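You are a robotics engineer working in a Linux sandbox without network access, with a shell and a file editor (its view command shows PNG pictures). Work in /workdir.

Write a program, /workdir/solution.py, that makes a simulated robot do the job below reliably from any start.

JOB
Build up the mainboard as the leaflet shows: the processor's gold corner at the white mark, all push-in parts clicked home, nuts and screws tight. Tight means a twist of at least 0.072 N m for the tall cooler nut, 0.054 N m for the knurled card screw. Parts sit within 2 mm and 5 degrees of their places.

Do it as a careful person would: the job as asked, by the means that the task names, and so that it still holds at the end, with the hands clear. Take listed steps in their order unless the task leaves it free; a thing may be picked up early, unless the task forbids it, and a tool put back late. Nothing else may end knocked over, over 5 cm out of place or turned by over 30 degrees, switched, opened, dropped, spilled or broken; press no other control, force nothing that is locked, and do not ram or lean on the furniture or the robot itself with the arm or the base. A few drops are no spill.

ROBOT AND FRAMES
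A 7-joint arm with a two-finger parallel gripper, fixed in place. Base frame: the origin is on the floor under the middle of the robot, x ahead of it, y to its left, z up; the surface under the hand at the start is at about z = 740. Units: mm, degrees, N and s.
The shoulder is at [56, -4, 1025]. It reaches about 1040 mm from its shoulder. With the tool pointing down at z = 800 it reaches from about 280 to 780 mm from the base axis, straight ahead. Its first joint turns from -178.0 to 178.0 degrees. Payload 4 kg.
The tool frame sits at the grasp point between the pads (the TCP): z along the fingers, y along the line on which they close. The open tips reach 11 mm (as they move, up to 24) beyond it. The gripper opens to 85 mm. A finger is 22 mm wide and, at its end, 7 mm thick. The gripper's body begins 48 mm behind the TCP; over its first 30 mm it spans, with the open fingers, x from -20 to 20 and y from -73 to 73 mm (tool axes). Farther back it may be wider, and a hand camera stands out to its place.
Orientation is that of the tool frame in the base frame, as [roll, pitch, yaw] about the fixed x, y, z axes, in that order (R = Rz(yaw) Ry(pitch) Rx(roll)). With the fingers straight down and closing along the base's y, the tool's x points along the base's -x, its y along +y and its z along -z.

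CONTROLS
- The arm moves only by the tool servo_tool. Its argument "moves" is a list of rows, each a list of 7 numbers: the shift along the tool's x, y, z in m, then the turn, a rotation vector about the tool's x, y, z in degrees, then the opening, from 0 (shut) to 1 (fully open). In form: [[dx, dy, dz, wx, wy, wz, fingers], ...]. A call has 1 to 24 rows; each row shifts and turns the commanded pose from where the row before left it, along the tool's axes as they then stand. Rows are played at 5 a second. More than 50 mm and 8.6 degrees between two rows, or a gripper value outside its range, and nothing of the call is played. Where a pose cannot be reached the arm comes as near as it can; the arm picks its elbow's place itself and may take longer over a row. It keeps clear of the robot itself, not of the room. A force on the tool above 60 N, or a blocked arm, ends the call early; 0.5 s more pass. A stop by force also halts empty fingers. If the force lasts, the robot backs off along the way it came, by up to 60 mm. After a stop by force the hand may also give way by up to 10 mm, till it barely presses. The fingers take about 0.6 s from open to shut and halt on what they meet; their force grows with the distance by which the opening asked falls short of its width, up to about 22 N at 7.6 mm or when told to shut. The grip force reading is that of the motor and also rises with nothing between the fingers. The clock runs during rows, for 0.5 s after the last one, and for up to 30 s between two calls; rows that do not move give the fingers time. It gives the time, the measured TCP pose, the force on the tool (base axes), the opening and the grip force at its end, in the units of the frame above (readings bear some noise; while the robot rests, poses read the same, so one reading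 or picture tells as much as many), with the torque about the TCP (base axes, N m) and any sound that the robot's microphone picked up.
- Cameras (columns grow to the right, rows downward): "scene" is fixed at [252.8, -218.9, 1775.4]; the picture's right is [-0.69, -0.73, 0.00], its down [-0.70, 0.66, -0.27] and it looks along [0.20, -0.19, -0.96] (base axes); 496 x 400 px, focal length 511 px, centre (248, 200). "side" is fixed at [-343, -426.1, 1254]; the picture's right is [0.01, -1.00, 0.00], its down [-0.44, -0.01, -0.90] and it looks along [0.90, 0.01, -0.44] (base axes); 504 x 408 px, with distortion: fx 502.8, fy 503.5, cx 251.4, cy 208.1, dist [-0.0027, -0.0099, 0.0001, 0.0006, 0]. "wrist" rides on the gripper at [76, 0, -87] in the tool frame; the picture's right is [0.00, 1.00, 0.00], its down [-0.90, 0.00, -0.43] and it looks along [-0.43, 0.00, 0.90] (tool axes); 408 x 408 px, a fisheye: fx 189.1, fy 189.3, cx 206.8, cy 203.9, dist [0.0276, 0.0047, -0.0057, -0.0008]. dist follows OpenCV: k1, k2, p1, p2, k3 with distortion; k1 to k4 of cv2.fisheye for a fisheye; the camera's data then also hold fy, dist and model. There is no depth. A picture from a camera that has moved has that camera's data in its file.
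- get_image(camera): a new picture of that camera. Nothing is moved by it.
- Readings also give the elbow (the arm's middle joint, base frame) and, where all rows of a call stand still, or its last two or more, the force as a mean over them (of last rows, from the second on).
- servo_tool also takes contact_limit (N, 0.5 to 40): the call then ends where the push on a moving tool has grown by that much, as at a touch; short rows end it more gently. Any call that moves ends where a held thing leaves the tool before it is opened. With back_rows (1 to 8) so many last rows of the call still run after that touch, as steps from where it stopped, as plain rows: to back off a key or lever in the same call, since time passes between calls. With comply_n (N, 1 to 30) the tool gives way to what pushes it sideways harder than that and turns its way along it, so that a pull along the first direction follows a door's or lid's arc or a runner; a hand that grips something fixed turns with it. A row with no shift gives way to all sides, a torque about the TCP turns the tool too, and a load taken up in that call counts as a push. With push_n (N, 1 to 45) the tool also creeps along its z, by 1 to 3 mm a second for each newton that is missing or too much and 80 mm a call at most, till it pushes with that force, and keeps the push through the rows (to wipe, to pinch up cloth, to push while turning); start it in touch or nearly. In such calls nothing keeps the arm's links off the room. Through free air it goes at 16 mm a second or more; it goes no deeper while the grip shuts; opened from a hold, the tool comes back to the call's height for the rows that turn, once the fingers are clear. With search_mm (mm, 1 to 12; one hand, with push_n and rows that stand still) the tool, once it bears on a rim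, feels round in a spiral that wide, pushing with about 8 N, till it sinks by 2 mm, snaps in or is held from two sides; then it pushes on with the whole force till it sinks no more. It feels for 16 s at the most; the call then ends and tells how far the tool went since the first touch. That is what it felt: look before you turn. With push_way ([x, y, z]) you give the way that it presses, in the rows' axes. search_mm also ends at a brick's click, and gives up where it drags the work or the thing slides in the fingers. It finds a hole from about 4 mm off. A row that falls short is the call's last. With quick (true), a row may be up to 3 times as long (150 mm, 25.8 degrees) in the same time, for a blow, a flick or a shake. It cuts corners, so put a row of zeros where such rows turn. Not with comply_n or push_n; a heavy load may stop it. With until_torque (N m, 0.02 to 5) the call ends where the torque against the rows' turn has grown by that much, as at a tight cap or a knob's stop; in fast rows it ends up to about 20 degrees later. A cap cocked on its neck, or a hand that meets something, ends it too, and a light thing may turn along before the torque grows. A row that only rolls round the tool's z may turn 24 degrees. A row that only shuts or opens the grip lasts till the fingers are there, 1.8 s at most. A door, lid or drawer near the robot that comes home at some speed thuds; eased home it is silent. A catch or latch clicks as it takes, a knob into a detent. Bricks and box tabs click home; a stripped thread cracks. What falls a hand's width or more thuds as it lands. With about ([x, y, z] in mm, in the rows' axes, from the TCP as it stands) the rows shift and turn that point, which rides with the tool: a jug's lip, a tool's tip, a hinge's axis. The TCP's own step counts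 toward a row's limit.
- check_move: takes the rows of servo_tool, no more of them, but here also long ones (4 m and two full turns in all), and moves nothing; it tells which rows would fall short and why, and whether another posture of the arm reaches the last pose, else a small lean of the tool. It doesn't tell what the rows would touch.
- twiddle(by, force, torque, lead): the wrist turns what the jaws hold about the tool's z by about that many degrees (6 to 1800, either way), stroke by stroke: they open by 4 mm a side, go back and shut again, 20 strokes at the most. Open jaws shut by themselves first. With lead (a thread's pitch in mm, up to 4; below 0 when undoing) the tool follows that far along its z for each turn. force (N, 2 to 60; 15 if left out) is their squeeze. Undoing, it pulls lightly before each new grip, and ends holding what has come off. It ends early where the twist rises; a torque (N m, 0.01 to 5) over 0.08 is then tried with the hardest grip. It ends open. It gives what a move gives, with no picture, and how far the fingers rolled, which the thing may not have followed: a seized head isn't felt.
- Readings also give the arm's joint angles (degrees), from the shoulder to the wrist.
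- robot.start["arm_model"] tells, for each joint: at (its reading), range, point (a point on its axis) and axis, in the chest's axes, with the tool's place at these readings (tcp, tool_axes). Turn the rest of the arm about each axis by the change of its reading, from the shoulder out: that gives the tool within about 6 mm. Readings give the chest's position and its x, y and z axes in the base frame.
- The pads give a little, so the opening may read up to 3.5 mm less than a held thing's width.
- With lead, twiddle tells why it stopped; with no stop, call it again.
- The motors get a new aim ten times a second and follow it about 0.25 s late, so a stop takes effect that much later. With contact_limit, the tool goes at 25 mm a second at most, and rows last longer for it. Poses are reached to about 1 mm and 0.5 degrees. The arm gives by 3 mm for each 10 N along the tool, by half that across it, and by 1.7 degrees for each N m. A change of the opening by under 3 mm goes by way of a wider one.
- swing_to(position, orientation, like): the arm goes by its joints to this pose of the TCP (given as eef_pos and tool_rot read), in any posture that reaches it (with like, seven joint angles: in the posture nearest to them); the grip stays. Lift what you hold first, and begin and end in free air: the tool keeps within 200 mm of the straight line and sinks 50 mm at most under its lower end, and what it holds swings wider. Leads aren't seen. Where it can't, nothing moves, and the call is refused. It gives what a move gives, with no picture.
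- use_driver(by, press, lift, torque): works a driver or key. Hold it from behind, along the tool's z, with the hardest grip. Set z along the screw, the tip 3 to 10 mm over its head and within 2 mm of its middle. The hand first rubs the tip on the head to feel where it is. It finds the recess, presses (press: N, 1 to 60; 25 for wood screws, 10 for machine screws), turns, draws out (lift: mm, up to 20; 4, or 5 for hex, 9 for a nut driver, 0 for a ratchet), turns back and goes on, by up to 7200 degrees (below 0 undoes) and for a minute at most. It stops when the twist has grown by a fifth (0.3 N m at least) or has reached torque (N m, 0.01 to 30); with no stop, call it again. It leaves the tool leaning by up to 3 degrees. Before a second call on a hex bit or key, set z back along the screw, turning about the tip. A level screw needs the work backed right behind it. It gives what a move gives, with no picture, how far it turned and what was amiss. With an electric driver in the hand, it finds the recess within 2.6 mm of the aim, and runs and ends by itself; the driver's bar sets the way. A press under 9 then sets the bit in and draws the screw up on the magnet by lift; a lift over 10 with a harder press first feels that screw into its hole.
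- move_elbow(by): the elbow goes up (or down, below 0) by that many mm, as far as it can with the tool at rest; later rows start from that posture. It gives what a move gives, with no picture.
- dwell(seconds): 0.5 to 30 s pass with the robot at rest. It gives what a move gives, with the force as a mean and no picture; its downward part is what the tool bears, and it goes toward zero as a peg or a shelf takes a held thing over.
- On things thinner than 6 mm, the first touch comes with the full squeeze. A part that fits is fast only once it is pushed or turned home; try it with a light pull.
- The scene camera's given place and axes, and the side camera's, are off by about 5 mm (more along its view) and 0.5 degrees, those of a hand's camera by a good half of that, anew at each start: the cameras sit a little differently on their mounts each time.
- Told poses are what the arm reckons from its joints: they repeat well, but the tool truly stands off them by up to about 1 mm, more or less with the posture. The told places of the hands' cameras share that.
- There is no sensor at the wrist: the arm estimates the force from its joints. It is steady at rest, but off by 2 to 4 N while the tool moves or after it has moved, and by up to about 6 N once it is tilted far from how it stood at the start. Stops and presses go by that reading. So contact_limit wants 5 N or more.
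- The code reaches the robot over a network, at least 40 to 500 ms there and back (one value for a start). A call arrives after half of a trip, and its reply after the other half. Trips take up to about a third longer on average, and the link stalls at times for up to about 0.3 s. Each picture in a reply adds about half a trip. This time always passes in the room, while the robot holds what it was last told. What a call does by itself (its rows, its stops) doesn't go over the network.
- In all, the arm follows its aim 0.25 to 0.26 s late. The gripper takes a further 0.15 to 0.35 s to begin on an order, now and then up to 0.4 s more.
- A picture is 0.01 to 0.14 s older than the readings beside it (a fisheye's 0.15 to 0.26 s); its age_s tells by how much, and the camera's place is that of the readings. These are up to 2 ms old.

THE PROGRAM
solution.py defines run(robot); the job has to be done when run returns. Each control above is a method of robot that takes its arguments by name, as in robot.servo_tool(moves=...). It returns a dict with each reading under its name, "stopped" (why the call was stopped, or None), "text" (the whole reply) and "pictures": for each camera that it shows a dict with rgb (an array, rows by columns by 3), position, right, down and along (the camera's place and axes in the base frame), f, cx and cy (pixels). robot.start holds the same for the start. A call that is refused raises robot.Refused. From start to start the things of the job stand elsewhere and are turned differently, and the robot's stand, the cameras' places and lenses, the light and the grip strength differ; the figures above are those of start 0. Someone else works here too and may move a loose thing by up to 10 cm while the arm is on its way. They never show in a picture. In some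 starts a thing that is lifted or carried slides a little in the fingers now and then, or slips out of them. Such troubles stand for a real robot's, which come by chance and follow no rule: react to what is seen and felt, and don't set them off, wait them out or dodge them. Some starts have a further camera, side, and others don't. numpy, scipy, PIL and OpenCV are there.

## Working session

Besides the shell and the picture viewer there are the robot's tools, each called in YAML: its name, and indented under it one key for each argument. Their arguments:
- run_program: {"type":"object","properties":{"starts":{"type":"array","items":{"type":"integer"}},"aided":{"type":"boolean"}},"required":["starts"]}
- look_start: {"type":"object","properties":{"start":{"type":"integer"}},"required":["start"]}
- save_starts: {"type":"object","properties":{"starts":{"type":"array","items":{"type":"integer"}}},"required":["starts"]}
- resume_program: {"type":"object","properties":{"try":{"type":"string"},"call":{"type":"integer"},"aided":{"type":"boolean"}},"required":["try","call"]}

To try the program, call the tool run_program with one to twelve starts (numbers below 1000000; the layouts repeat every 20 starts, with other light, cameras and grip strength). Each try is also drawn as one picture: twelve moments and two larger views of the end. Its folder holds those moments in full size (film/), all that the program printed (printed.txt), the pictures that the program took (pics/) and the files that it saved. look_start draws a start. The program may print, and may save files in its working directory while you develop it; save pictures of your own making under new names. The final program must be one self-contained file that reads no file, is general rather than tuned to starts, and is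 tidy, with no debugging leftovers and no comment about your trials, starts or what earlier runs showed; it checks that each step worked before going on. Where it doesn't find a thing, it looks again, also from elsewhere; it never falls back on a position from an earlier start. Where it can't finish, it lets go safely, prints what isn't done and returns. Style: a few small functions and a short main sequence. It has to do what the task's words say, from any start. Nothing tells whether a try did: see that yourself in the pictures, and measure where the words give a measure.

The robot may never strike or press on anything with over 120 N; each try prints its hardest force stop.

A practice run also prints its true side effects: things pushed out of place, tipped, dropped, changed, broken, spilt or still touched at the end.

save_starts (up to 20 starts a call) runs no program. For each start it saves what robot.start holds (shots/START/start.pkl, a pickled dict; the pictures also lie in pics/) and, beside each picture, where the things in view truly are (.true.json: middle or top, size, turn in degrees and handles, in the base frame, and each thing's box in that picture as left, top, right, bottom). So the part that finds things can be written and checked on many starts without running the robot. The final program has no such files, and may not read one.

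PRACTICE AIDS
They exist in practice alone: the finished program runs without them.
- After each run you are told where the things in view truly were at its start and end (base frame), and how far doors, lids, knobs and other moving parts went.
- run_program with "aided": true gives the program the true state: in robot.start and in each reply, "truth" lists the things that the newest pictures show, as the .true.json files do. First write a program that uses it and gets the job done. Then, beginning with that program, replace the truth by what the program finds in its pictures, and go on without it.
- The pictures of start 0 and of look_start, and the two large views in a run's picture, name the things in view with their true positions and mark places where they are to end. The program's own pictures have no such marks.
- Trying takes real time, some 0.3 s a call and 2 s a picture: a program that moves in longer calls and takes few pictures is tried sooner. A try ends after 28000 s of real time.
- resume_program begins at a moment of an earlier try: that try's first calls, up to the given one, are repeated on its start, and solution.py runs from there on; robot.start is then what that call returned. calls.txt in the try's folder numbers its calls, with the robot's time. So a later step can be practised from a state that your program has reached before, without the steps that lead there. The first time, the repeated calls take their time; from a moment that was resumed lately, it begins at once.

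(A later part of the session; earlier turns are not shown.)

```bash
cd /workdir; cat src/a_geometry.py src/b_shapes.py src/bb_kinds.py
```

```text
"""Builds up the mainboard in the leaflet's order.

Every thing is described by a few boxes and rods. These shapes are found in the hand camera's pictures by colour,
fitted to the edges there, and used again to choose grasps that touch nothing else. Lengths are in mm, angles in
degrees, and a pose is a 4 x 4 matrix in the base frame.
"""
import itertools
from dataclasses import dataclass, field
from functools import lru_cache

import cv2
import numpy as np
from scipy.spatial.transform import Rotation

X, Y, Z = np.eye(3)
inv, norm = np.linalg.inv, np.linalg.norm
rng = np.random.default_rng(1)


class Trouble(Exception):
    """A step did not work out."""


# ---------------------------------------------------------------- geometry

def pose(at=(0, 0, 0), turn=(0, 0, 0)):
    """A pose from a place and a rotation vector."""
    result = np.eye(4)
    result[:3, :3] = cv2.Rodrigues(np.radians(np.asarray(turn, float)))[0]
    result[:3, 3] = at
    return result


def spin(axis, angle):
    return pose(turn=np.asarray(axis) * angle)


def turn_of(frame):
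    return Rotation.from_matrix(frame[:3, :3]).as_rotvec(degrees=True)


def yaw_of(frame):
    return np.degrees(np.arctan2(frame[1, 0], frame[0, 0]))


def carry(frame, points):
    return np.asarray(points) @ frame[:3, :3].T + frame[:3, 3]


def nudged(frame, shift, turn):
    """The pose shifted, and turned about its own origin, in base axes."""
    result = pose(turn=turn) @ frame
    result[:3, 3] = frame[:3, 3] + shift
    return result


def between(start, end, count):
    """Poses along the straight way from one to the other."""
    turn = turn_of(end @ inv(start))
    return [nudged(start, (end - start)[:3, 3] * share, turn * share) for share in np.linspace(0, 1, count)]


def unit(vectors):
    return vectors / (norm(vectors, axis=-1, keepdims=True) + 1e-12)


def box(paint, x0, x1, y0, y1, z0, z1):
    return paint, False, (min(x0, x1), min(y0, y1), z0), (max(x0, x1), max(y0, y1), z1)


def slab(paint, x, y, length, width, z0, z1):
    return box(paint, x - length / 2, x + length / 2, y - width / 2, y + width / 2, z0, z1)


def rod(paint, x, y, diameter, z0, z1):
    return paint, True, *slab(paint, x, y, diameter, diameter, z0, z1)[2:]


class Shape:
    """Boxes and upright rods, each with its paint."""

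    def __init__(self, *solids, step=1.5):
        paints, rods, low, high = zip(*solids)
        self.paint = np.array([list(PAINTS).index(name) for name in paints])
        self.rod, self.low, self.high, self.step = np.array(rods), np.array(low, float), np.array(high, float), step
        self.middle, self.half = (self.low + self.high) / 2, (self.high - self.low) / 2
        self.centre = (self.low.min(0) + self.high.max(0)) / 2
        self.radius = norm(self.high.max(0) - self.centre)
        angles = np.linspace(0, 2 * np.pi, 12, endpoint=False)
        ring = [(np.cos(a), np.sin(a), z) for a in angles for z in (-1, 1)]
        cube = list(itertools.product((-1, 1), repeat=3))
        self.corners = [m + h * (ring if r else cube) for m, h, r in zip(self.middle, self.half, self.rod)]
        self.hull = np.vstack(self.corners)
        self.marks = self.centre + self.radius / 2 * np.vstack([Z, -Z] if self.rod.all() else [X, Y, Z, -Z])

    def depth(self, points):
        """How deep each point lies in each solid; below zero it is outside."""
        offset = points[:, None] - self.middle
        gap = self.half - abs(offset)
        radial = self.half[:, 0] - np.hypot(offset[..., 0], offset[..., 1])
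        return np.minimum(gap[..., 2], np.where(self.rod, radial, gap[..., :2].min(-1)))

    def cast(self, eye, rays):
        """For each ray from the eye, the distance to the first solid and that solid's number."""
        rays = np.where(abs(rays) < 1e-7, 1e-7, rays).astype(np.float32)
        near, far = [], []
        for k in range(3):
            a, b = (np.outer(1 / rays[:, k], (side[:, k] - eye[k]).astype(np.float32)) for side in (self.low, self.high))
            near.append(np.minimum(a, b))
            far.append(np.maximum(a, b))
        enter, leave = np.maximum(near[0], near[1]), np.minimum(far[0], far[1])
        if self.rod.any():
            offset, flat = self.middle[self.rod, :2] - eye[:2], (rays[:, :2] ** 2).sum(1)[:, None]
            along = rays[:, :2] @ offset.T / flat
            chord = along ** 2 - ((offset ** 2).sum(1) - self.half[self.rod, 0] ** 2) / flat
            chord = np.sign(chord) * np.sqrt(abs(chord))
            enter[:, self.rod], leave[:, self.rod] = along - chord, along + chord
        enter, leave = np.maximum(enter, near[2]), np.minimum(leave, far[2])
        enter[(enter > leave) | (enter < 0)] = np.inf
        return enter.min(1), enter.argmin(1)

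    def spaced(self, half):
        count = max(1, round(2 * half / self.step))
        return ((np.arange(count) + 0.5) / count * 2 - 1) * half

    @lru_cache
    def rims(self):
        """Rows of point, tangent and solid's number along all edges that are not buried."""
        rows = []
        for n, (middle, half) in enumerate(zip(self.middle, self.half)):
            if self.rod[n]:
                for a, z in itertools.product(self.spaced(np.pi * half[0]) / half[0], (-1, 1)):
                    rows.append([*(middle + half * (np.cos(a), np.sin(a), z)), -np.sin(a), np.cos(a), 0, n])
                continue
            for k, a, b in itertools.product(range(3), (-1, 1), (-1, 1)):
                corner, tangent = middle + half * np.roll((0, a, b), k), np.eye(3)[k]
                rows += [[*(corner + s * tangent), *tangent, n] for s in self.spaced(half[k]) if half[k] > 0.7]
        rows = np.array(rows)
        return rows[self.depth(rows[:, :3]).max(1) < 0.01]

    def edges(self, eye):
        """The rims, and the rods' outlines as seen from the eye."""
        rows = [self.rims()]
        for n in np.flatnonzero(self.rod & (self.half[:, 2] > 0.7)):
            offset, radius = eye - self.middle[n], self.half[n, 0]
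            opening = np.arccos(min(1, radius / (norm(offset[:2]) + 1e-9)))
            for a in np.arctan2(offset[1], offset[0]) + np.array([-opening, opening]):
                rows.append([[*(self.middle[n] + (radius * np.cos(a), radius * np.sin(a), z)), *Z, n]
                             for z in self.spaced(self.half[n, 2])])
        return np.vstack(rows)

    @lru_cache
    def skin(self):
        """Points spread evenly over the open surface, their normals, their paints and the surface's area."""
        faces = self.half.prod(1, keepdims=True) / self.half * 8
        face = rng.choice(faces.size, 3000, p=faces.ravel() / faces.sum())
        solid, axis = face // 3, np.eye(3)[face % 3]
        normal = axis * rng.choice((-1, 1), (len(face), 1))
        spot = rng.uniform(-1, 1, normal.shape) * (1 - axis) + normal
        mantle = self.rod[solid] & (axis[:, 2] == 0)
        spot[mantle, :2] = normal[mantle, :2] = unit(spot[mantle, :2])
        points = self.middle[solid] + spot * self.half[solid]
        bare = self.depth(points + 0.02 * normal).max(1) < 0
        bare &= ~self.rod[solid] | (norm(spot[:, :2], axis=1) < 1.001)
        return points[bare], normal[bare], self.paint[solid][bare], faces.sum() * bare.mean()


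@dataclass(eq=False)
class Thing:
    """A shape somewhere; its pose is None while its place is not known."""
    name: str
    shape: Shape
    pose: np.ndarray = None
    kind: object = None

    def centre(self):
        return carry(self.pose, self.shape.centre)

    def at(self, frame):
        return Thing(self.name, self.shape, frame, self.kind)


class Obstacles:
    """The solids of some things, rods taken for boxes."""

    def __init__(self, things):
        self.middle = np.vstack([carry(thing.pose, thing.shape.middle) for thing in things])
        self.half = np.vstack([thing.shape.half for thing in things])
        self.axes = np.vstack([np.tile(thing.pose[:3, :3].T, (len(thing.shape.half), 1, 1)) for thing in things])

    def gaps(self, thing, way=np.zeros(3), enough=25.0):
        """How far a thing stays from each solid while it moves along `way`; below zero they overlap."""
        turn, sweep, half = self.axes @ thing.pose[:3, :3], self.axes @ way / 2, thing.shape.half
        offset = self.axes @ (carry(thing.pose, thing.shape.middle) + way / 2 - self.middle[:, None]).transpose(0, 2, 1)
        apart = (abs(offset) - (self.half + abs(sweep))[..., None] - abs(turn) @ half.T).max(1)
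        n, m = np.nonzero(apart < enough)
        sides = np.concatenate([turn.transpose(0, 2, 1), sweep[:, None]], 1)[n]
        crossed = [np.cross(sides, axis) for axis in np.eye(3)] + [np.cross(sides[:, :3], sides[:, 3:])]
        axes = unit(np.concatenate([sides, *crossed], 1))
        spans = abs(axes) @ self.half[n, :, None] + abs(axes @ turn[n]) @ half[m, :, None] + abs(axes @ sweep[n, :, None])
        beyond = np.where(norm(axes, axis=2) > 0.99, (abs(axes @ offset[n, :, m, None]) - spans)[..., 0], -np.inf)
        apart[n, m] = np.maximum(apart[n, m], beyond.max(1))
        return np.minimum(apart.min(1), enough)

    def room(self, thing, way=np.zeros(3), enough=25.0):
        return self.gaps(thing, way, enough).min()


def cast(things, eye, rays):
    """For each ray the distance to what it meets first, and that solid's paint (-1 for nothing)."""
    distance, paint = np.full(len(rays), np.inf), np.full(len(rays), -1)
    for thing in things:
        offset = thing.centre() - eye
        near = np.flatnonzero(offset @ offset - np.maximum(rays @ offset, 0) ** 2 < thing.shape.radius ** 2)
        if len(near):
            reach, solid = thing.shape.cast(carry(inv(thing.pose), eye), rays[near] @ thing.pose[:3, :3])
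            first = reach < distance[near]
            distance[near[first]], paint[near[first]] = reach[first], thing.shape.paint[solid[first]]
    return distance, paint


# ---------------------------------------------------------------- what the things look like

# Each paint under white light: in shadow, as it mostly looks, at its brightest, and its scatter.
PAINTS = {
    'any': ((0, 0, 0), (110, 105, 95), (330, 330, 330), 30),
    'print': ((0, 0, 0), (110, 108, 108), (300, 300, 300), 6),
    'wood': ((92, 71, 51), (141, 112, 81), (190, 155, 115), 4),
    'white': ((60, 58, 52), (180, 180, 177), (270, 270, 270), 4),
    'metal': ((55, 55, 53), (170, 172, 178), (290, 290, 295), 5),
    'chrome': ((25, 28, 22), (85, 72, 55), (170, 170, 175), 11),
    'fins': ((35, 28, 22), (96, 95, 95), (200, 208, 220), 5),
    'black': ((0, 0, 0), (37, 36, 36), (85, 85, 88), 4),
    'gloss': ((8, 5, 2), (48, 42, 37), (100, 97, 95), 6),
    'board': ((8, 16, 11), (50, 82, 64), (82, 120, 97), 4),
    'green': ((18, 40, 24), (49, 98, 66), (82, 140, 102), 5),
    'blue': ((4, 12, 35), (42, 62, 112), (95, 125, 195), 7),
    'red': ((60, 10, 8), (140, 51, 50), (190, 90, 88), 6),
    'gold': ((80, 60, 15), (172, 137, 55), (245, 250, 185), 11),
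    'brass': ((45, 22, 0), (98, 71, 24), (200, 168, 95), 7),
    'cream': ((45, 43, 32), (118, 114, 96), (195, 195, 180), 6),
}
PCB = 10.6
SOCKET, STUDS, SCREW_HOLES = (52, 28), ((-4, 28), (108, 28)), ((-115.5, 138), (-54.7, 138))


def corners(paint, x, y, length, width, arms, wall, z0, z1):
    """Four angle pieces round a seat."""
    solids = []
    for a, b in itertools.product((-1, 1), repeat=2):
        u, v = x + a * length / 2, y + b * width / 2
        solids += [box(paint, u, u + a * wall, v + b * wall, v - b * arms[1], z0, z1),
                   box(paint, u, u - a * arms[0], v, v + b * wall, z0, z1)]
    return solids


def slot(paint, x, y, length, width, gap, z0, z1):
    """Two walls with a gap that runs along the longer side."""
    if length > width:
        return [box(paint, x - length / 2, x + length / 2, y + s * gap / 2, y + s * width / 2, z0, z1) for s in (-1, 1)]
    return [box(paint, x + s * gap / 2, x + s * length / 2, y - width / 2, y + width / 2, z0, z1) for s in (-1, 1)]


FLOOR = Shape(slab('print', 0, 0, 6000, 6000, -10, 0), step=1000)
LEAFLET = Shape(box('print', -210, 210, 0, 2, 0, 300), box('print', -214, 214, 2, 130, -4, 300), step=6)
BOARD = Shape(
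    slab('board', 0, 0, 244, 244, 9, PCB), slab('print', 0, 0, 234, 234, 3, 9),
    box('metal', -137.2, 137.2, -133.5, 149.2, 0, 3),
    box('print', -133, -126, 131, 145, 3, 77), box('print', -41, -34, 131, 145, 3, 77),
    box('metal', -133, -34, 129.5, 147, 77, 83.5), *[rod('black', x, y, 4, 83.5, 83.6) for x, y in SCREW_HOLES],
    box('print', -5.5, 8, 104, 123.5, PCB, 37), box('blue', 14.5, 44, 104, 123.5, PCB, 22.5),
    box('print', 51, 65, 104, 123.5, PCB, 24.5), box('print', 70.5, 92.5, 104, 123.5, PCB, 38.5),
    box('print', 100, 114, 104, 123.5, PCB, 44),
    slab('black', -108.6, 67.5, 7.5, 26, PCB, 21.6), slab('black', -47.8, 37.5, 7.5, 90, PCB, 21.6),
    slab('white', -88.4, 37.4, 8.5, 85, PCB, 21.6), slab('white', -68.1, 37.4, 8.5, 85, PCB, 21.6),
    slab('black', -92, -21, 16, 14, PCB, 12), slab('black', -76, -62, 26.5, 26.5, PCB, 12.6),
    *corners('white', -76, -62, 35.6, 35.6, (7, 7), 2.6, PCB, 17),
    slab('black', *SOCKET, 38, 38, PCB, 15), slab('gold', *SOCKET, 32.5, 32.5, 15, 15.2),
    *corners('black', *SOCKET, 38.2, 38.2, (8, 8), 3, PCB, 18),
    box('print', 19.5, 36, -5, 11.5, PCB, PCB + 0.05),
    slab('black', 52, 80, 68, 12, PCB, 12.6), *corners('white', 52, 80, 70.6, 14.6, (11, 7.3), 2.6, PCB, 16),
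    *[rod('gold', x, y, 9.4, PCB, 22) for x, y in STUDS], *[rod('metal', x, y, 4, 22, 34) for x, y in STUDS],
    *[slab('black', 45, y, 140, 7.4, PCB, 17) for y in (-32, -52, -72)],
    *[slab('blue', 45, y, 128, 7.4, PCB, 18.5) for y in (-42, -62, -82)],
    *[slab('white', x, y, 6, 7.4, PCB, 25) for y in (-42, -62, -82) for x in (-22, 112)],
    rod('black', -98, -104, 15, PCB, 15), rod('metal', -98, -104, 6, 15, 15.2),
    slab('black', -109.5, -104, 2.5, 16, PCB, 18), slab('black', -86.5, -104, 2.5, 16, PCB, 18),
    rod('white', -48, -104, 17.7, PCB, 17.5), slab('cream', 66, -111, 52, 9, PCB, 25),
    slab('red', -8, -112, 14, 5, PCB, 18), slab('red', 12, -112, 14, 5, PCB, 18),
    *[rod('any', x, y, 6, PCB, 17.7) for x, y in [(16 + 13 * n, 64) for n in range(7)] + [
        (-14, 70), (-14, 58), (-20, -8), (-30, -20), (112, -6), (-114, -34), (-114, -46)]],
    step=3)
TRAY = Shape(slab('white', 0, 0, 160, 135, 0, 13.5), slab('white', 45, 37.5, 26, 26, 13.5, 21), rod('white', -35, 45, 12, 13.5, 21),
             *[rod('black', x, 3.5, 4, 13.5, 13.6) for x in (-55, -10)],
             *[rod('black', x, -40.5, 10.5, 13.5, 13.6) for x in (-55, -10)], step=3)
RACK = Shape(slab('white', 0, 0, 160, 96, 0, 8),
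             *[slab('white', x, y, 29, 10, 8, 15) for x in (-55, 55) for y in (-32, 0, 32)], step=3)
POSTS = ((-20, 59.7), (-20, -13), (30, 59.7), (30, -73))
STAND = Shape(slab('white', 0, 0, 104, 184, 0, 8), *[slab('white', x, y, 12.2, 8, 8, 20) for x, y in POSTS],
              *[slab('white', x + s * 3.6, y, 5, 8, 20, 31.5) for x, y in POSTS for s in (-1, 1)], step=2)

PROCESSOR = Shape(slab('green', 0, 0, 37.5, 37.5, 0, 1.6), slab('metal', 0, 0, 30, 30, 1.6, 4.8),
                  slab('gold', -11.7, -11.7, 5.5, 5.5, 4.8, 4.9))
CELL = Shape(rod('metal', 0, 0, 20, 0, 3.2), step=1)
BEEPER = Shape(rod('gloss', 0, 0, 12, 0, 14.5), rod('metal', 0, 0, 2.5, 14.5, 14.7), step=1)
REGULATOR_SINK = Shape(slab('blue', 0, 0, 70, 14, 0, 22))
CHIPSET_SINK = Shape(slab('brass', 0, 0, 35, 35, 0, 16.5))
MEMORY = Shape(slab('green', 0, 0, 133, 1.4, 3, 30), slab('gold', 0, 0, 133, 1.4, 0, 3),
               *[slab('black', x, 0, 11, 3.6, 11, 24) for x in np.linspace(-54.6, 54.6, 8)],
               box('white', 22, 58, -2, -1.8, 13, 23))
PROCESSOR_SINK = Shape(slab('fins', 0, 0, 76, 52, 0, 30), slab('metal', 0, 0, 132, 15.4, 3, 4.8),
                       *[rod('black', x, 0, 5, 4.8, 4.9) for x in (-56, 56)],
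                       *corners('black', 0, 0, 50.8, 50.8, (9, 9), 2.1, 30, 34))
NUT = Shape(rod('metal', 0, 0, 15.7, 37.8, 37.9), rod('chrome', 0, 0, 15.7, 26, 37.8), rod('chrome', 0, 0, 10, 0, 26), step=1)
FAN = Shape(slab('black', 0, 0, 49.4, 49.4, 0, 14), rod('white', 0, 0, 15.2, 14, 14.1),
            *[rod('metal', x, y, 6, 14, 15) for x in (-20, 20) for y in (-20, 20)])
SCREW = Shape(rod('gloss', 0, 0, 12.8, 10, 22), rod('gloss', 0, 0, 8.3, 7, 10), rod('gloss', 0, 0, 3.3, 0, 7), step=1)
BRACKET = (box('chrome', 0, 1, -3, 15, 9.5, 73.5), box('metal', 1, 19.3, -3, 15, 72.5, 73.5),
           rod('wood', 11, 6, 5.8, 73.5, 73.55))
NETWORK_CARD = Shape(box('green', -87.5, 0, -0.8, 0.8, 10, 64.5), box('gold', -69, -49, -0.8, 0.8, 0, 5.2),
                     box('green', -69, -49, -0.8, 0.8, 5.2, 10), *BRACKET, box('metal', -20, 0, 0.8, 13, 29.3, 45.4),
                     box('black', -44, -34, 0.8, 6.5, 28, 47.5), box('black', -66, -50, 0.8, 2, 28, 44.7), step=2)
GRAPHICS_CARD = Shape(box('red', -147.5, 0, -0.8, 0.8, 10, 64.5), box('gold', -131.5, -46.5, -0.8, 0.8, 0, 5.2),
                      box('red', -131.5, -46.5, -0.8, 0.8, 5.2, 10), *BRACKET,
                      box('black', -147.3, -81.7, 0.8, 12, 14, 63), box('blue', -14, 0, 0.8, 11.5, 24.7, 54), step=2)


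PADS = Shape(*[box('black', -10.8, 10.8, s * 42.6, s * 49.7, -26.4, 10.8) for s in (-1, 1)], step=1)


def tip(width):
    """How far the finger tips reach beyond the TCP at an opening."""
    return np.sqrt(57.5 ** 2 - (width / 2 - 5.7) ** 2) - 33


@lru_cache
def hand(width):
    """The gripper at an opening, with its camera and the wrist."""
    end, half = tip(width), width / 2
    solids = [box('black', -38, 38, -42, 42, -138, -64), box('black', 55, 100, -22, 22, -135, -88),
              box('white', -48, 100, -48, 48, -185, -135), box('white', -52, 52, -52, 52, -350, -185)]
    for s in (-1, 1):
        solids += [box('black', -11, 11, s * half, s * (half + 7.5), end - 37.5, end),
                   box('black', -8, 8, s * (half + 7.5), s * (half + 14), end - 38, end - 9),
                   box('black', -14, 14, s * (half + 1), s * (half + 32), end - 58, end - 38),
                   box('black', -20, 20, s * (half / 2 + 2), s * (half + 14), -64, end - 52),
                   box('black', -14, 14, s * half, s * (63 + half / 4), -96, end - 58)]
    return Shape(*solids)


# ---------------------------------------------------------------- how the things are held, and where they go

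@dataclass(eq=False)
class Grasp:
    """The tool's pose in the part's frame, the width between the pads, and how much less it is liked than the best."""
    tool: np.ndarray
    width: float
    cost: float


def pinches(top, width, bites, yaws=(0,), tilts=(0, 12, 24, 36), side=(0, 0, 0), cost=0, centring=1):
    """Grasps whose pads reach `bites` deep past the point `top`, from above or with the part turned by `side`."""
    grasps = []
    for yaw, tilt, camera, bite in itertools.product(yaws, {*tilts, *np.negative(tilts)}, (0, 180), bites):
        angle = np.radians(tilt)
        tips = pose((centring * 11 * np.cos(angle) * tilt / 45, 0, bite - 11 * abs(np.sin(angle))), tilt * Y)
        tool = pose(top, side) @ spin(Z, yaw) @ spin(Y, 180) @ tips @ pose(-tip(width) * Z, camera * Z)
        grasps.append(Grasp(tool, width, cost + abs(tilt) / 20 + bites.index(bite) * 0.7))
    return grasps


def across(x, y0, y1, z0, z1, bites, cost=0):
    """Grasps of a lying card by two edges or by something on it, from either face."""
    return [grasp for y, side in ((y1, -90), (y0, 90)) for grasp in
            pinches((x, y, (z0 + z1) / 2), z1 - z0, bites, tilts=(0, 20, 40), side=(side, 0, 0), cost=cost)]


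@dataclass
class Kind:
    """What is known about one kind of thing.

    stances: how it may lie, the usual way first. homes: its places on the tray or rack. seats: its places on the
    board, as x, y, z, yaw. repeat: the turn after which it looks the same. depth: how far it goes into its seat."""
    name: str
    shape: Shape
    grasps: list = ()
    seats: list = ()
    repeat: float = 360
    depth: float = 0
    stances: tuple = ((0, 0, 0),)
    homes: tuple = ('', ())
    twist: float = 0


ROUND, QUARTERS = tuple(np.arange(0, 180, 22.5)), (0, 90)
UPRIGHT, ON_BACK, ON_FACE, ON_HEAD = (0, 0, 0), (90, 0, 0), (-90, 0, 0), (180, 0, 0)
BRACKET_GRASPS = across(6, -3, 15, 9.5, 73.5, (14, 8), cost=3)
FURNITURE = [Kind('tray', TRAY), Kind('stand', STAND), Kind('rack', RACK, repeat=180)]
PARTS = [
    Kind('processor', PROCESSOR, pinches((0, 0, 4.8), 30, (2.8,), QUARTERS, (0,)) + pinches((0, 0, 1.6), 37.5, (2, 1.3), QUARTERS, (0,), cost=2),
         [(*SOCKET, 15.2, 0)], 360, 3, homes=('tray', [(45, 37.5, 21)])),
    Kind('beeper', BEEPER, pinches((0, 0, 14.5), 12, (7, 5), ROUND) + pinches((0, 0, 14.5), 12, (14,), ROUND, (45,), centring=-0.28),
         [(-48, -104, PCB, 0)], 22.5, 7, (UPRIGHT, ON_BACK)),
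    Kind('coin cell', CELL, pinches((0, 0, 3.2), 20, (3.8, 2.7), ROUND, (0,)),
         [(-98, -104, 15.2, 0)], 22.5, 3, homes=('tray', [(-35, 45, 21)])),
    Kind('regulator sink', REGULATOR_SINK, [grasp for x in (0, -18, 18) for grasp in pinches((x, 0, 22), 14, (13, 9), cost=abs(x) / 9)],
         [(52, 80, 12.6, 0)], 180, 3.5),
    Kind('chipset sink', CHIPSET_SINK, pinches((0, 0, 16.5), 35, (11, 7), QUARTERS), [(-76, -62, 12.6, 0)], 180, 4.5),
    Kind('memory card', MEMORY, pinches((0, 0, 30), 3.6, (14, 11)) + pinches((0, 0, 30), 1.4, (5.5,), cost=3)
         + across(0, -0.7, 0.7, 0, 30, (2.2,), cost=3),
         [(45, y, 12.5, 0) for y in (-42, -62, -82)], 360, 12.5, (UPRIGHT, ON_BACK, ON_FACE), ('rack', [(0, y, 8) for y in (-32, 0, 32)])),
    Kind('processor sink', PROCESSOR_SINK, pinches((0, 0, 30), 52, (18, 12)), [(*SOCKET, 20, 0)], 180, 11),
    Kind('nut', NUT, pinches((0, 0, 37.9), 15.7, (8.5, 6), ROUND) + pinches((0, 0, 37.9), 15.7, (18,), ROUND, (45,), centring=-0.1),
         [(x, y, 24.8, 0) for x, y in STUDS], 22.5, 9, (UPRIGHT, ON_BACK), ('tray', [(x, -40.5, 4) for x in (-55, -10)]), 0.072),
    Kind('fan', FAN, pinches((0, 0, 14), 49.4, (9, 6), QUARTERS), [(*SOCKET, 50, 0)], 90, 4),
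    Kind('network card', NETWORK_CARD, pinches((-59, 0, 64.5), 1.6, (12, 8), tilts=(0, 15, 30)) + BRACKET_GRASPS
         + across(-14, -0.8, 0.8, 10, 64.5, (6, 3.3), 1) + across(-34, -0.8, 0.8, 10, 64.5, (6, 2.6))
         + across(-59, -0.8, 0.8, 0, 64.5, (6,), 1) + across(-13, 0.8, 13, 29.3, 45.4, (10,), 1),
         [(-108.6, 126.5, 11.5, 90)], 360, 10, (ON_BACK, (-90, 0, 0), UPRIGHT)),
    Kind('graphics card', GRAPHICS_CARD, pinches((-68, 0, 64.5), 1.6, (12, 8), tilts=(0, 15, 30)) + BRACKET_GRASPS
         + across(-30, -0.8, 0.8, 10, 64.5, (6, 3), 2) + across(-68, -0.8, 0.8, 0, 64.5, (6, 3))
         + across(-100, -0.8, 0.8, 0, 64.5, (6, 3), 0.5) + across(-95, 0.8, 12, 14, 63, (9,)),
         [(-47.8, 126.5, 11.5, 90)], 360, 10, (ON_BACK, (-90, 0, 0), UPRIGHT)),
    Kind('screw', SCREW, pinches((0, 0, 22), 12.8, (10, 7), ROUND) + pinches((0, 0, 22), 12.8, (17.5,), ROUND, (45,), centring=-0.24)
         + pinches((0, 0, 10), 12.8, (11,), ROUND, (45,), ON_HEAD, centring=0.3),
         [(x, y, 78, 0) for x, y in SCREW_HOLES], 22.5, 7, (UPRIGHT, ON_BACK, ON_HEAD), ('tray', [(x, 3.5, 6.5) for x in (-55, -10)]), 0.054)]
```

```bash
cd /workdir; cat src/c_vision.py src/d_arm.py
```

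```text
# ---------------------------------------------------------------- pictures

@lru_cache
def paint_odds():
    """For each colour code and paint, the log odds that this paint shows that colour, against just anything."""
    colours, table = np.indices((64, 64, 64), np.float32).reshape(3, -1).T * 4 + 2, []
    for dark, usual, bright, scatter in PAINTS.values():
        offset, density = colours - np.float32(usual), 0
        for way in np.float32([dark, bright]) - np.float32(usual):
            along = np.maximum(offset @ way / (way @ way), 0)
            aside = ((offset - along[:, None] * way) ** 2).sum(1) / scatter ** 2
            density = np.maximum(density, 1 / (1 + 1.5 * along ** 2) ** 3 / (1 + aside / 4) ** 3 * (along > 0))
        table.append((density + 1e-12) / density.sum())
    table[0] = (2 * table[0] + table[1] + np.mean(table, axis=0)) / 4
    table[1] = np.max(table[3:], axis=0)
    return np.log(0.1 + 0.9 * np.array(table).T / table[0][:, None]).astype(np.float32)


def colour_code(colours):
    return (colours.clip(0, 255).astype(np.int32) // 4) @ np.int32([4096, 64, 1])


def sample(image, pixels):
    pixels = pixels.astype(np.float32)
    return cv2.remap(image, pixels[..., 0], pixels[..., 1], cv2.INTER_CUBIC, borderMode=cv2.BORDER_REPLICATE)


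class Lens:
    """The hand camera's fisheye lens, and the part of its picture that the gripper's body leaves free."""

    def __init__(self, picture):
        self.dist, self.size = picture['dist'], picture['rgb'].shape[1]
        self.focal, self.middle = np.float32([picture['f'], picture['fy']]), np.float32([picture['cx'], picture['cy']])
        pixels = np.indices(picture['rgb'].shape[:2])[::-1].reshape(2, -1).T
        self.free = self.shows(pixels)
        flat = (pixels[self.free] - self.middle) / self.focal
        angle = norm(flat, axis=1) / self.bend(norm(flat, axis=1) / self.bend(norm(flat, axis=1)))
        self.rays = np.c_[unit(flat) * np.sin(angle)[:, None], np.cos(angle)]

    def bend(self, angle):
        k, square = self.dist, np.minimum(angle * angle, 1.7)
        return 1 + square * (k[0] + square * (k[1] + square * (k[2] + square * k[3])))

    def pixels(self, local):
        across = np.sqrt(local[..., 0] ** 2 + local[..., 1] ** 2) + 1e-6
        angle = np.arctan2(across, local[..., 2])
        return local[..., :2] * (angle * self.bend(angle) / across)[..., None] * self.focal + self.middle

    def shows(self, pixels):
        inside = ((pixels > 3) & (pixels < (self.size - 4, 0.76 * self.size))).all(-1)
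        return inside & (norm(pixels - self.middle, axis=-1) < 0.5 * self.size)

    def index(self, pixels):
        pixels = (pixels + 0.5).astype(np.int32).clip(0, self.size - 1)
        return pixels[..., 1] * self.size + pixels[..., 0]


class View:
    """A picture of the hand camera, with the camera's pose and the hand as it then stood."""

    def __init__(self, picture, hand, lens, mount, gain):
        self.rgb, self.hand, self.lens, self.told = picture['rgb'], hand, lens, pose(picture['position'])
        left, _, right = np.linalg.svd(np.array([picture['right'], picture['down'], picture['along']]).T)
        self.told[:3, :3] = left @ right
        self.correct(mount, gain)

    def correct(self, mount, gain):
        """Applies what is known about the camera's true place and about the light."""
        self.pose = self.told @ mount
        self.eye, self.layers, self.image = self.pose[:3, 3], {}, self.rgb * np.float32(gain)
        self.image[self.rgb.min(2) > 235] = 240
        self.code = colour_code(self.image).ravel()

    def project(self, points):
        return self.lens.pixels((points - self.eye) @ self.pose[:3, :3])

    def layer(self, thing):
        """The pixels that a thing covers, with their distances and paints."""
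        key = thing.shape, thing.pose.tobytes()
        if key not in self.layers:
            distance, paint = cast([thing], self.eye, self.lens.rays @ self.pose[:3, :3].T)
            met = paint >= 0
            self.layers[key] = np.flatnonzero(self.lens.free)[met], np.float32(distance[met]), np.int8(paint[met])
        return self.layers[key]

    def render(self, things):
        """For each pixel the distance and the paint that these things would give."""
        depth, paint = self.lens.free * np.float32(1e4), np.zeros(len(self.code), int)
        depth[self.layer(self.hand)[0]] = 0
        for thing in things:
            where, distance, paints = self.layer(thing)
            first = distance < depth[where]
            depth[where[first]], paint[where[first]] = distance[first], paints[first]
        return depth, paint

    def evidence(self, paints, things):
        """For each pixel the distance to these things, and how much better each paint would account for its colour.

        Blurred rims count neither way."""
        depth, paint = self.render(things)
        square, near = paint.reshape(self.rgb.shape[:2]).astype(np.uint8), np.ones((3, 3), np.uint8)
        rim = (cv2.dilate(square, near) != cv2.erode(square, near)).ravel()
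        odds = paint_odds()[self.code[:, None], paints] - paint_odds()[self.code, paint][:, None]
        odds[rim] = np.minimum(odds[rim], 0) + 0.2 * np.maximum(odds[rim], 0)
        beside = cv2.dilate(odds.reshape(*square.shape, -1), near).reshape(odds.shape)
        return depth, np.maximum(odds, np.clip(beside - 2, -1.5, 0))


def white_balance(views, things):
    """The gains that give the table and the board their usual colours."""
    paint, colours = np.hstack([v.render(things)[1] for v in views]), np.vstack([v.rgb.reshape(-1, 3) for v in views])
    seen = [np.median(colours[paint == list(PAINTS).index(name)], axis=0) for name in ('wood', 'board')]
    return np.add(PAINTS['wood'][1], PAINTS['board'][1]) / np.add(*seen)


# ---------------------------------------------------------------- finding shapes by colour

class Finder:
    """Rates poses of a shape by how much better the views are explained with it than without."""

    def __init__(self, shape, views, others):
        self.shape, self.paints = shape, np.unique(shape.paint)
        self.views = [(view, *view.evidence(self.paints, others)) for view in views]

    def rate(self, poses, count=600):
        """For each pose the gain in log odds times the area that shows it, and the area that it covers."""
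        points, normals, paints, area = self.shape.skin()
        points, normals, paints = np.float32(points[:count]), np.float32(normals[:count]), self.paints.searchsorted(paints[:count])
        gain, cover, sight = np.zeros(len(poses)), np.zeros(len(poses)), np.full(len(poses), 400.0 ** -2)
        for view, depth, odds in self.views:
            local = np.float32(inv(view.pose) @ poses)
            centres = local[:, :3, :3] @ self.shape.centre + local[:, :3, 3]
            near = view.lens.shows(view.lens.pixels(centres)) | (norm(centres, axis=1) < 3 * self.shape.radius)
            turns, shifts = local[near, :3, :3], local[near, None, :3, 3]
            spots = points @ turns.transpose(0, 2, 1) + shifts
            facing = -(shifts @ turns)[:, 0] @ normals.T - (points * normals).sum(1)
            distance, where = np.sqrt(np.einsum('ijk,ijk->ij', spots, spots)), view.lens.index(view.lens.pixels(spots))
            weight = np.maximum(facing, 0) / distance ** 3 * (distance < depth[where] + 4) * area / len(points)
            gain[near] += (weight * odds[where, paints]).sum(1)
            cover[near] += weight.sum(1)
            sight[near] += (depth[where] > 0).mean(1) / (centres[near] ** 2).sum(1)
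        return gain / sight, cover / sight

    def guesses(self, spots, stances, rise=0, count=4000):
        """Poses in any of the stances and any yaw, mostly at spots where the shape's first paint is unexplained."""
        votes, seen = np.zeros(len(spots)), np.zeros(len(spots))
        for view, depth, odds in self.views:
            where = view.lens.index(view.project(spots))
            shown = norm(spots - view.eye, axis=1) < depth[where] + 10
            votes += shown * odds[where, self.paints.searchsorted(self.shape.paint[0])]
            seen += shown
        chance = np.maximum(votes / (seen + 0.5), 0) ** 3 + 1e-6
        poses = np.array(stances)[rng.integers(len(stances), size=count)]
        poses[:, :3, :3] = Rotation.from_euler('z', rng.uniform(0, 2 * np.pi, (count, 1))).as_matrix() @ poses[:, :3, :3]
        anchors = self.shape.middle[0] + self.shape.half[0] * rng.uniform(-0.8, 0.8, (count, 3))
        places = spots[rng.choice(len(spots), count, p=chance / chance.sum())] - np.einsum('nij,nj->ni', poses[:, :3, :3], anchors)
        poses[:, :2, 3] = places[:, :2]
        poses[:, 2, 3] += (places - poses[:, :3, 3])[:, 2].clip(0, rise)
        return poses

    def distinct(self, poses, gains, count, apart):
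        """The best poses, leaving out those whose marks lie close to a better one's."""
        marks = (poses[:, :3, :3] @ apart.T + poses[:, :3, 3:]).reshape(len(poses), -1)
        left, kept = np.argsort(-gains), []
        while len(left) and len(kept) < count:
            kept.append(left[0])
            left = left[abs(marks[left] - marks[left[0]]).max(1) > 3 + self.shape.radius / 6]
        return poses[kept]

    def climb(self, poses, freedom, rounds=10, keep=4):
        """Keeps the best of many poses and improves each by ever smaller random moves; the best come first."""
        shape = self.shape
        poses = self.distinct(poses, self.rate(poses, 100)[0], 48, shape.marks)
        for n, scale in enumerate(np.geomspace(1, 0.1, rounds)):
            moves = rng.normal(size=(len(poses), 24, 6)) * freedom * scale * (rng.random((len(poses), 24, 6)) < 0.6)
            moves[:, 0] = 0
            tried, centres = np.repeat(poses[:, None], 24, 1), (poses[:, :3, :3] @ shape.centre + poses[:, :3, 3])[:, None]
            turns = Rotation.from_rotvec(moves[..., 3:].reshape(-1, 3), degrees=True).as_matrix().reshape(-1, 24, 3, 3)
            tried[..., :3, :3] = turns @ tried[..., :3, :3]
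            tried[..., :3, 3] = centres + moves[..., :3] - tried[..., :3, :3] @ shape.centre
            gains = self.rate(tried.reshape(-1, 4, 4), 150 + 60 * n)[0].reshape(-1, 24)
            best = tried[np.arange(len(poses)), gains.argmax(1)]
            poses = self.distinct(best, gains.max(1), max(keep, int(0.7 * len(poses))), shape.marks)
        return poses[:keep]


# ---------------------------------------------------------------- fitting shapes to edges

@dataclass
class Edges:
    """Points on a thing's edges in one view, with the edges that the picture shows across each of them."""
    points: np.ndarray
    solid: np.ndarray
    slope: np.ndarray
    offsets: np.ndarray
    strength: np.ndarray

    def match(self, moved, blur):
        """What is left to the likeliest edge after a move in pixels, and how much that counts."""
        left = self.offsets - moved[:, None]
        weight = self.strength / (1 + (left / blur) ** 2) ** 2
        best = np.arange(len(left)), weight.argmax(1)
        return left[best], weight[best]

    def slopes(self, about):
        """Pixels across the edge for each mm of shift and each degree of turn about a point."""
        return np.c_[self.slope, np.radians(np.cross(self.points - about, self.slope))]


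def find_edges(view, thing, others, reach):
    """Searches the picture across the thing's visible edges, up to `reach` pixels either way."""
    rows = thing.shape.edges(carry(inv(thing.pose), view.eye))
    points, solid = carry(thing.pose, rows[:, :3]), rows[:, 6].astype(int)
    rays, scene = unit(points - view.eye), [thing, *others]
    sideways, distance = np.cross(rays, rows[:, 3:6] @ thing.pose[:3, :3].T), norm(points - view.eye, axis=1)
    seen = view.lens.shows(view.project(points)) & (norm(sideways, axis=1) > 0.25)
    seen[seen] = cast(scene, view.eye, rays[seen])[0] > distance[seen] - 0.4
    points, solid, rays, sideways, distance = (a[seen] for a in (points, solid, rays, unit(sideways), distance))
    (near, before), (far, after) = (cast(scene, view.eye, unit(rays + s * sideways / view.lens.focal[0])) for s in (-0.8, 0.8))
    seen = (before != after) | (abs(np.minimum(near, 1e4) - np.minimum(far, 1e4)) > 0.04 * distance)
    points, solid, rays, sideways, paints = (a[seen] for a in (points, solid, rays, sideways, np.c_[before, after].clip(0)))
    pixels = view.project(points)
    motion = np.stack([view.project(points + 0.01 * axis) - pixels for axis in np.eye(3)], 2) / 0.01
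    along = unit(np.einsum('nij,nj->ni', motion, np.cross(sideways, rays)))
    across = along[:, ::-1] * (1, -1)
    across *= np.sign(np.einsum('ni,nij,nj->n', across, motion, sideways))[:, None]
    steps = np.arange(-reach - 1.5, reach + 1.6, 0.5)
    lines = pixels[:, None] + steps[:, None] * across[:, None]
    colours = np.zeros((*lines.shape[:2], 3), np.float32)
    if len(lines):
        colours = sum(sample(view.image, lines + s * along[:, None]) for s in (-1, 0, 1)) / 3
    rise = norm(colours[:, 3:-1] - colours[:, 1:-3], axis=2)
    left, top, right = rise[:, :-2], rise[:, 1:-1], rise[:, 2:]
    offsets = steps[3:-3] + 0.25 * (left - right) / np.minimum(left - 2 * top + right, -1e-6)
    fits = [0.3 + 0.7 / (1 + 0.6 * np.exp(-paint_odds()[colour_code(side), paint[:, None]]))
            for side, paint in zip((colours[:, :-6], colours[:, 6:]), paints.T)]
    strength = ((top >= left) & (top > right)) * top ** 2 / (top ** 2 + 10 ** 2) * fits[0] * fits[1]
    return Edges(points, solid, np.einsum('ni,nij->nj', across, motion), offsets, strength)


def solve(edges, slopes, stiffness, drift, reach):
    """The change of some unknowns that best brings the edges onto those of the picture, against a spring."""
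    change, every = np.zeros(len(drift)), np.vstack(slopes)
    for blur in np.geomspace(max(reach * 0.7, 0.7), 0.7, 10):
        left, weight = (np.concatenate(a) for a in zip(*(e.match(s @ change, blur) for e, s in zip(edges, slopes))))
        weighted = every.T * weight / blur ** 2
        change += np.linalg.solve(weighted @ every + stiffness, weighted @ left - stiffness @ (drift + change))
    return change, weight


def fit(thing, views, others, slack, reaches=(5, 2.5, 1.5), axes=np.eye(3)):
    """Moves the thing onto its edges in the views and tells how well they agree, from 0 to 1.

    `slack` is how far it is expected to be off: along and about the given axes."""
    both = np.kron(np.eye(2), axes)
    stiffness, drift = both @ np.diag(1 / np.square(slack)) @ both.T, np.zeros(6)
    for reach in reaches:
        edges, centre = [find_edges(view, thing, [*others, view.hand], reach) for view in views], thing.centre()
        if sum(len(e.points) for e in edges) < 10:
            return 0.0
        change, weight = solve(edges, [e.slopes(centre) for e in edges], stiffness, drift, reach)
        thing.pose = pose(centre + change[:3], change[3:]) @ pose(-centre) @ thing.pose
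        drift += change
    return weight.mean()


# ---------------------------------------------------------------- the arm

UPPER_ARM, FOREARM, WRIST = 420.8, 314.3, 309.5
OPEN, CAMERA = 85, np.array([76, 0, -87])


def pointing_down(yaw):
    """The tool straight down, with the camera on the side that `yaw` points to."""
    return spin(Z, yaw + 180) @ spin(Y, 180)


class Arm:
    """Keeps the pose that the arm was last told and what it last read."""

    def __init__(self, robot):
        self.robot, self.opening, self.heard = robot, OPEN, ''
        self.shoulder = np.add(robot.start['chest position'], robot.start['arm_model']['point'][0] * (X + Y))
        self.read(robot.start)
        self.aim = self.tcp

    def read(self, reply):
        self.reply, self.width, self.force = reply, reply['grip_width'], np.array(reply['ft_force'])
        self.heard += reply['text']
        self.tcp = pose(reply['eef_pos'])
        self.tcp[:3, :3] = Rotation.from_euler('xyz', reply['tool_rot'], degrees=True).as_matrix()

    def posture(self, tool):
        """The joint angles for a tool pose with the elbow up, and how awkward they are: infinite out of reach."""
        wrist = tool[:3, 3] - WRIST * tool[:3, 2] - self.shoulder
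        reach = norm(wrist)
        if not 290 < reach < UPPER_ARM + FOREARM - 6:
            return None, np.inf
        elbow = np.arccos((reach ** 2 - UPPER_ARM ** 2 - FOREARM ** 2) / (2 * UPPER_ARM * FOREARM))
        lean = np.arccos(wrist[2] / reach) - np.arcsin(FOREARM * np.sin(elbow) / reach)
        swing, lean, elbow = np.degrees([np.arctan2(wrist[1], wrist[0]), lean, elbow])
        rest = (spin(Z, swing) @ spin(Y, lean + elbow))[:3, :3].T @ tool[:3, :3] * (-1, -1, 1)
        roll, bend, twist = np.degrees([np.arctan2(rest[1, 2], rest[0, 2]), np.arccos(rest[2, 2].clip(-1, 1)),
                                        np.arctan2(rest[2, 1], -rest[2, 0])])
        if abs(roll) > 125:
            roll, bend, twist = roll - 180 * np.sign(roll), -bend, twist - 180 * np.sign(twist)
        if abs(bend) > 110 or abs(twist) > 160:
            return None, np.inf
        strain = max(abs(twist) - 100, 0) / 30 + max(25 - abs(bend), 0) / 10 + max(abs(bend) - 95, 0) / 10 + max(reach - 715, 0) / 14
        return np.array([swing, lean, 0, elbow, -roll, bend, -twist]), strain

    def tool_at(self, angles):
        tool = pose(self.shoulder)
        for roll, bend, length in zip(angles[0:6:2] * (1, -1, -1), angles[1:6:2], (UPPER_ARM, FOREARM, WRIST)):
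            tool = tool @ spin(Z, roll) @ spin(Y, bend) @ pose(length * Z)
        return tool @ spin(Z, 180 - angles[6])

    def play(self, rows, **options):
        for first in range(0, len(rows), 24):
            self.read(self.robot.servo_tool(moves=rows[first:first + 24], **options))
            if self.reply['stopped']:
                break

    def glide(self, *targets, step=45, **options):
        """Straight moves through the targets; tells whether the last was reached."""
        rows = []
        for target in targets:
            shift, turn = target[:3, 3] - self.aim[:3, 3], turn_of(inv(self.aim) @ target)
            count = int(max(norm(shift) / step, norm(turn) / 8)) + 1
            for n in range(count):
                axes = (self.aim @ pose(turn=turn * n / count))[:3, :3]
                rows.append([*map(float, shift @ axes / count / 1000), *map(float, turn / count), float(self.opening / OPEN)])
            self.aim = target
        self.play(rows, **options)
        arrived = not self.reply['stopped'] and norm((self.tcp - self.aim)[:3, 3]) < 6
        if not arrived:
            self.aim = self.tcp
        return arrived

    def swing(self, target):
        """A move by the joints, which also sets the elbow up again."""
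        angles = Rotation.from_matrix(target[:3, :3]).as_euler('xyz', degrees=True)
        self.read(self.robot.swing_to(position=target[:3, 3].tolist(), orientation=angles.tolist(),
                                      like=self.posture(target)[0].tolist()))
        self.aim = target

    def grip(self, opening):
        self.opening = min(max(opening, 0), OPEN)
        self.play([[0, 0, 0, 0, 0, 0, float(self.opening / OPEN)]] * 3)

    def settle(self):
        self.read(self.robot.dwell(seconds=0.5))
        self.aim = self.tcp

    def hand(self):
        return Thing('hand', hand(round(self.width)), self.tcp)

    def within_reach(self, tool):
        """The pose itself, or the nearest one toward or away from the robot that the arm reaches with ease."""
        outward = unit((tool[:3, 3] - WRIST * tool[:3, 2] - self.shoulder) * (X + Y))
        options = [pose(outward * shift) @ tool for shift in sorted(range(-400, 200, 10), key=abs)]
        return min(options, key=lambda option: 60 * self.posture(option)[1] + norm((option - tool)[:3, 3]))
```

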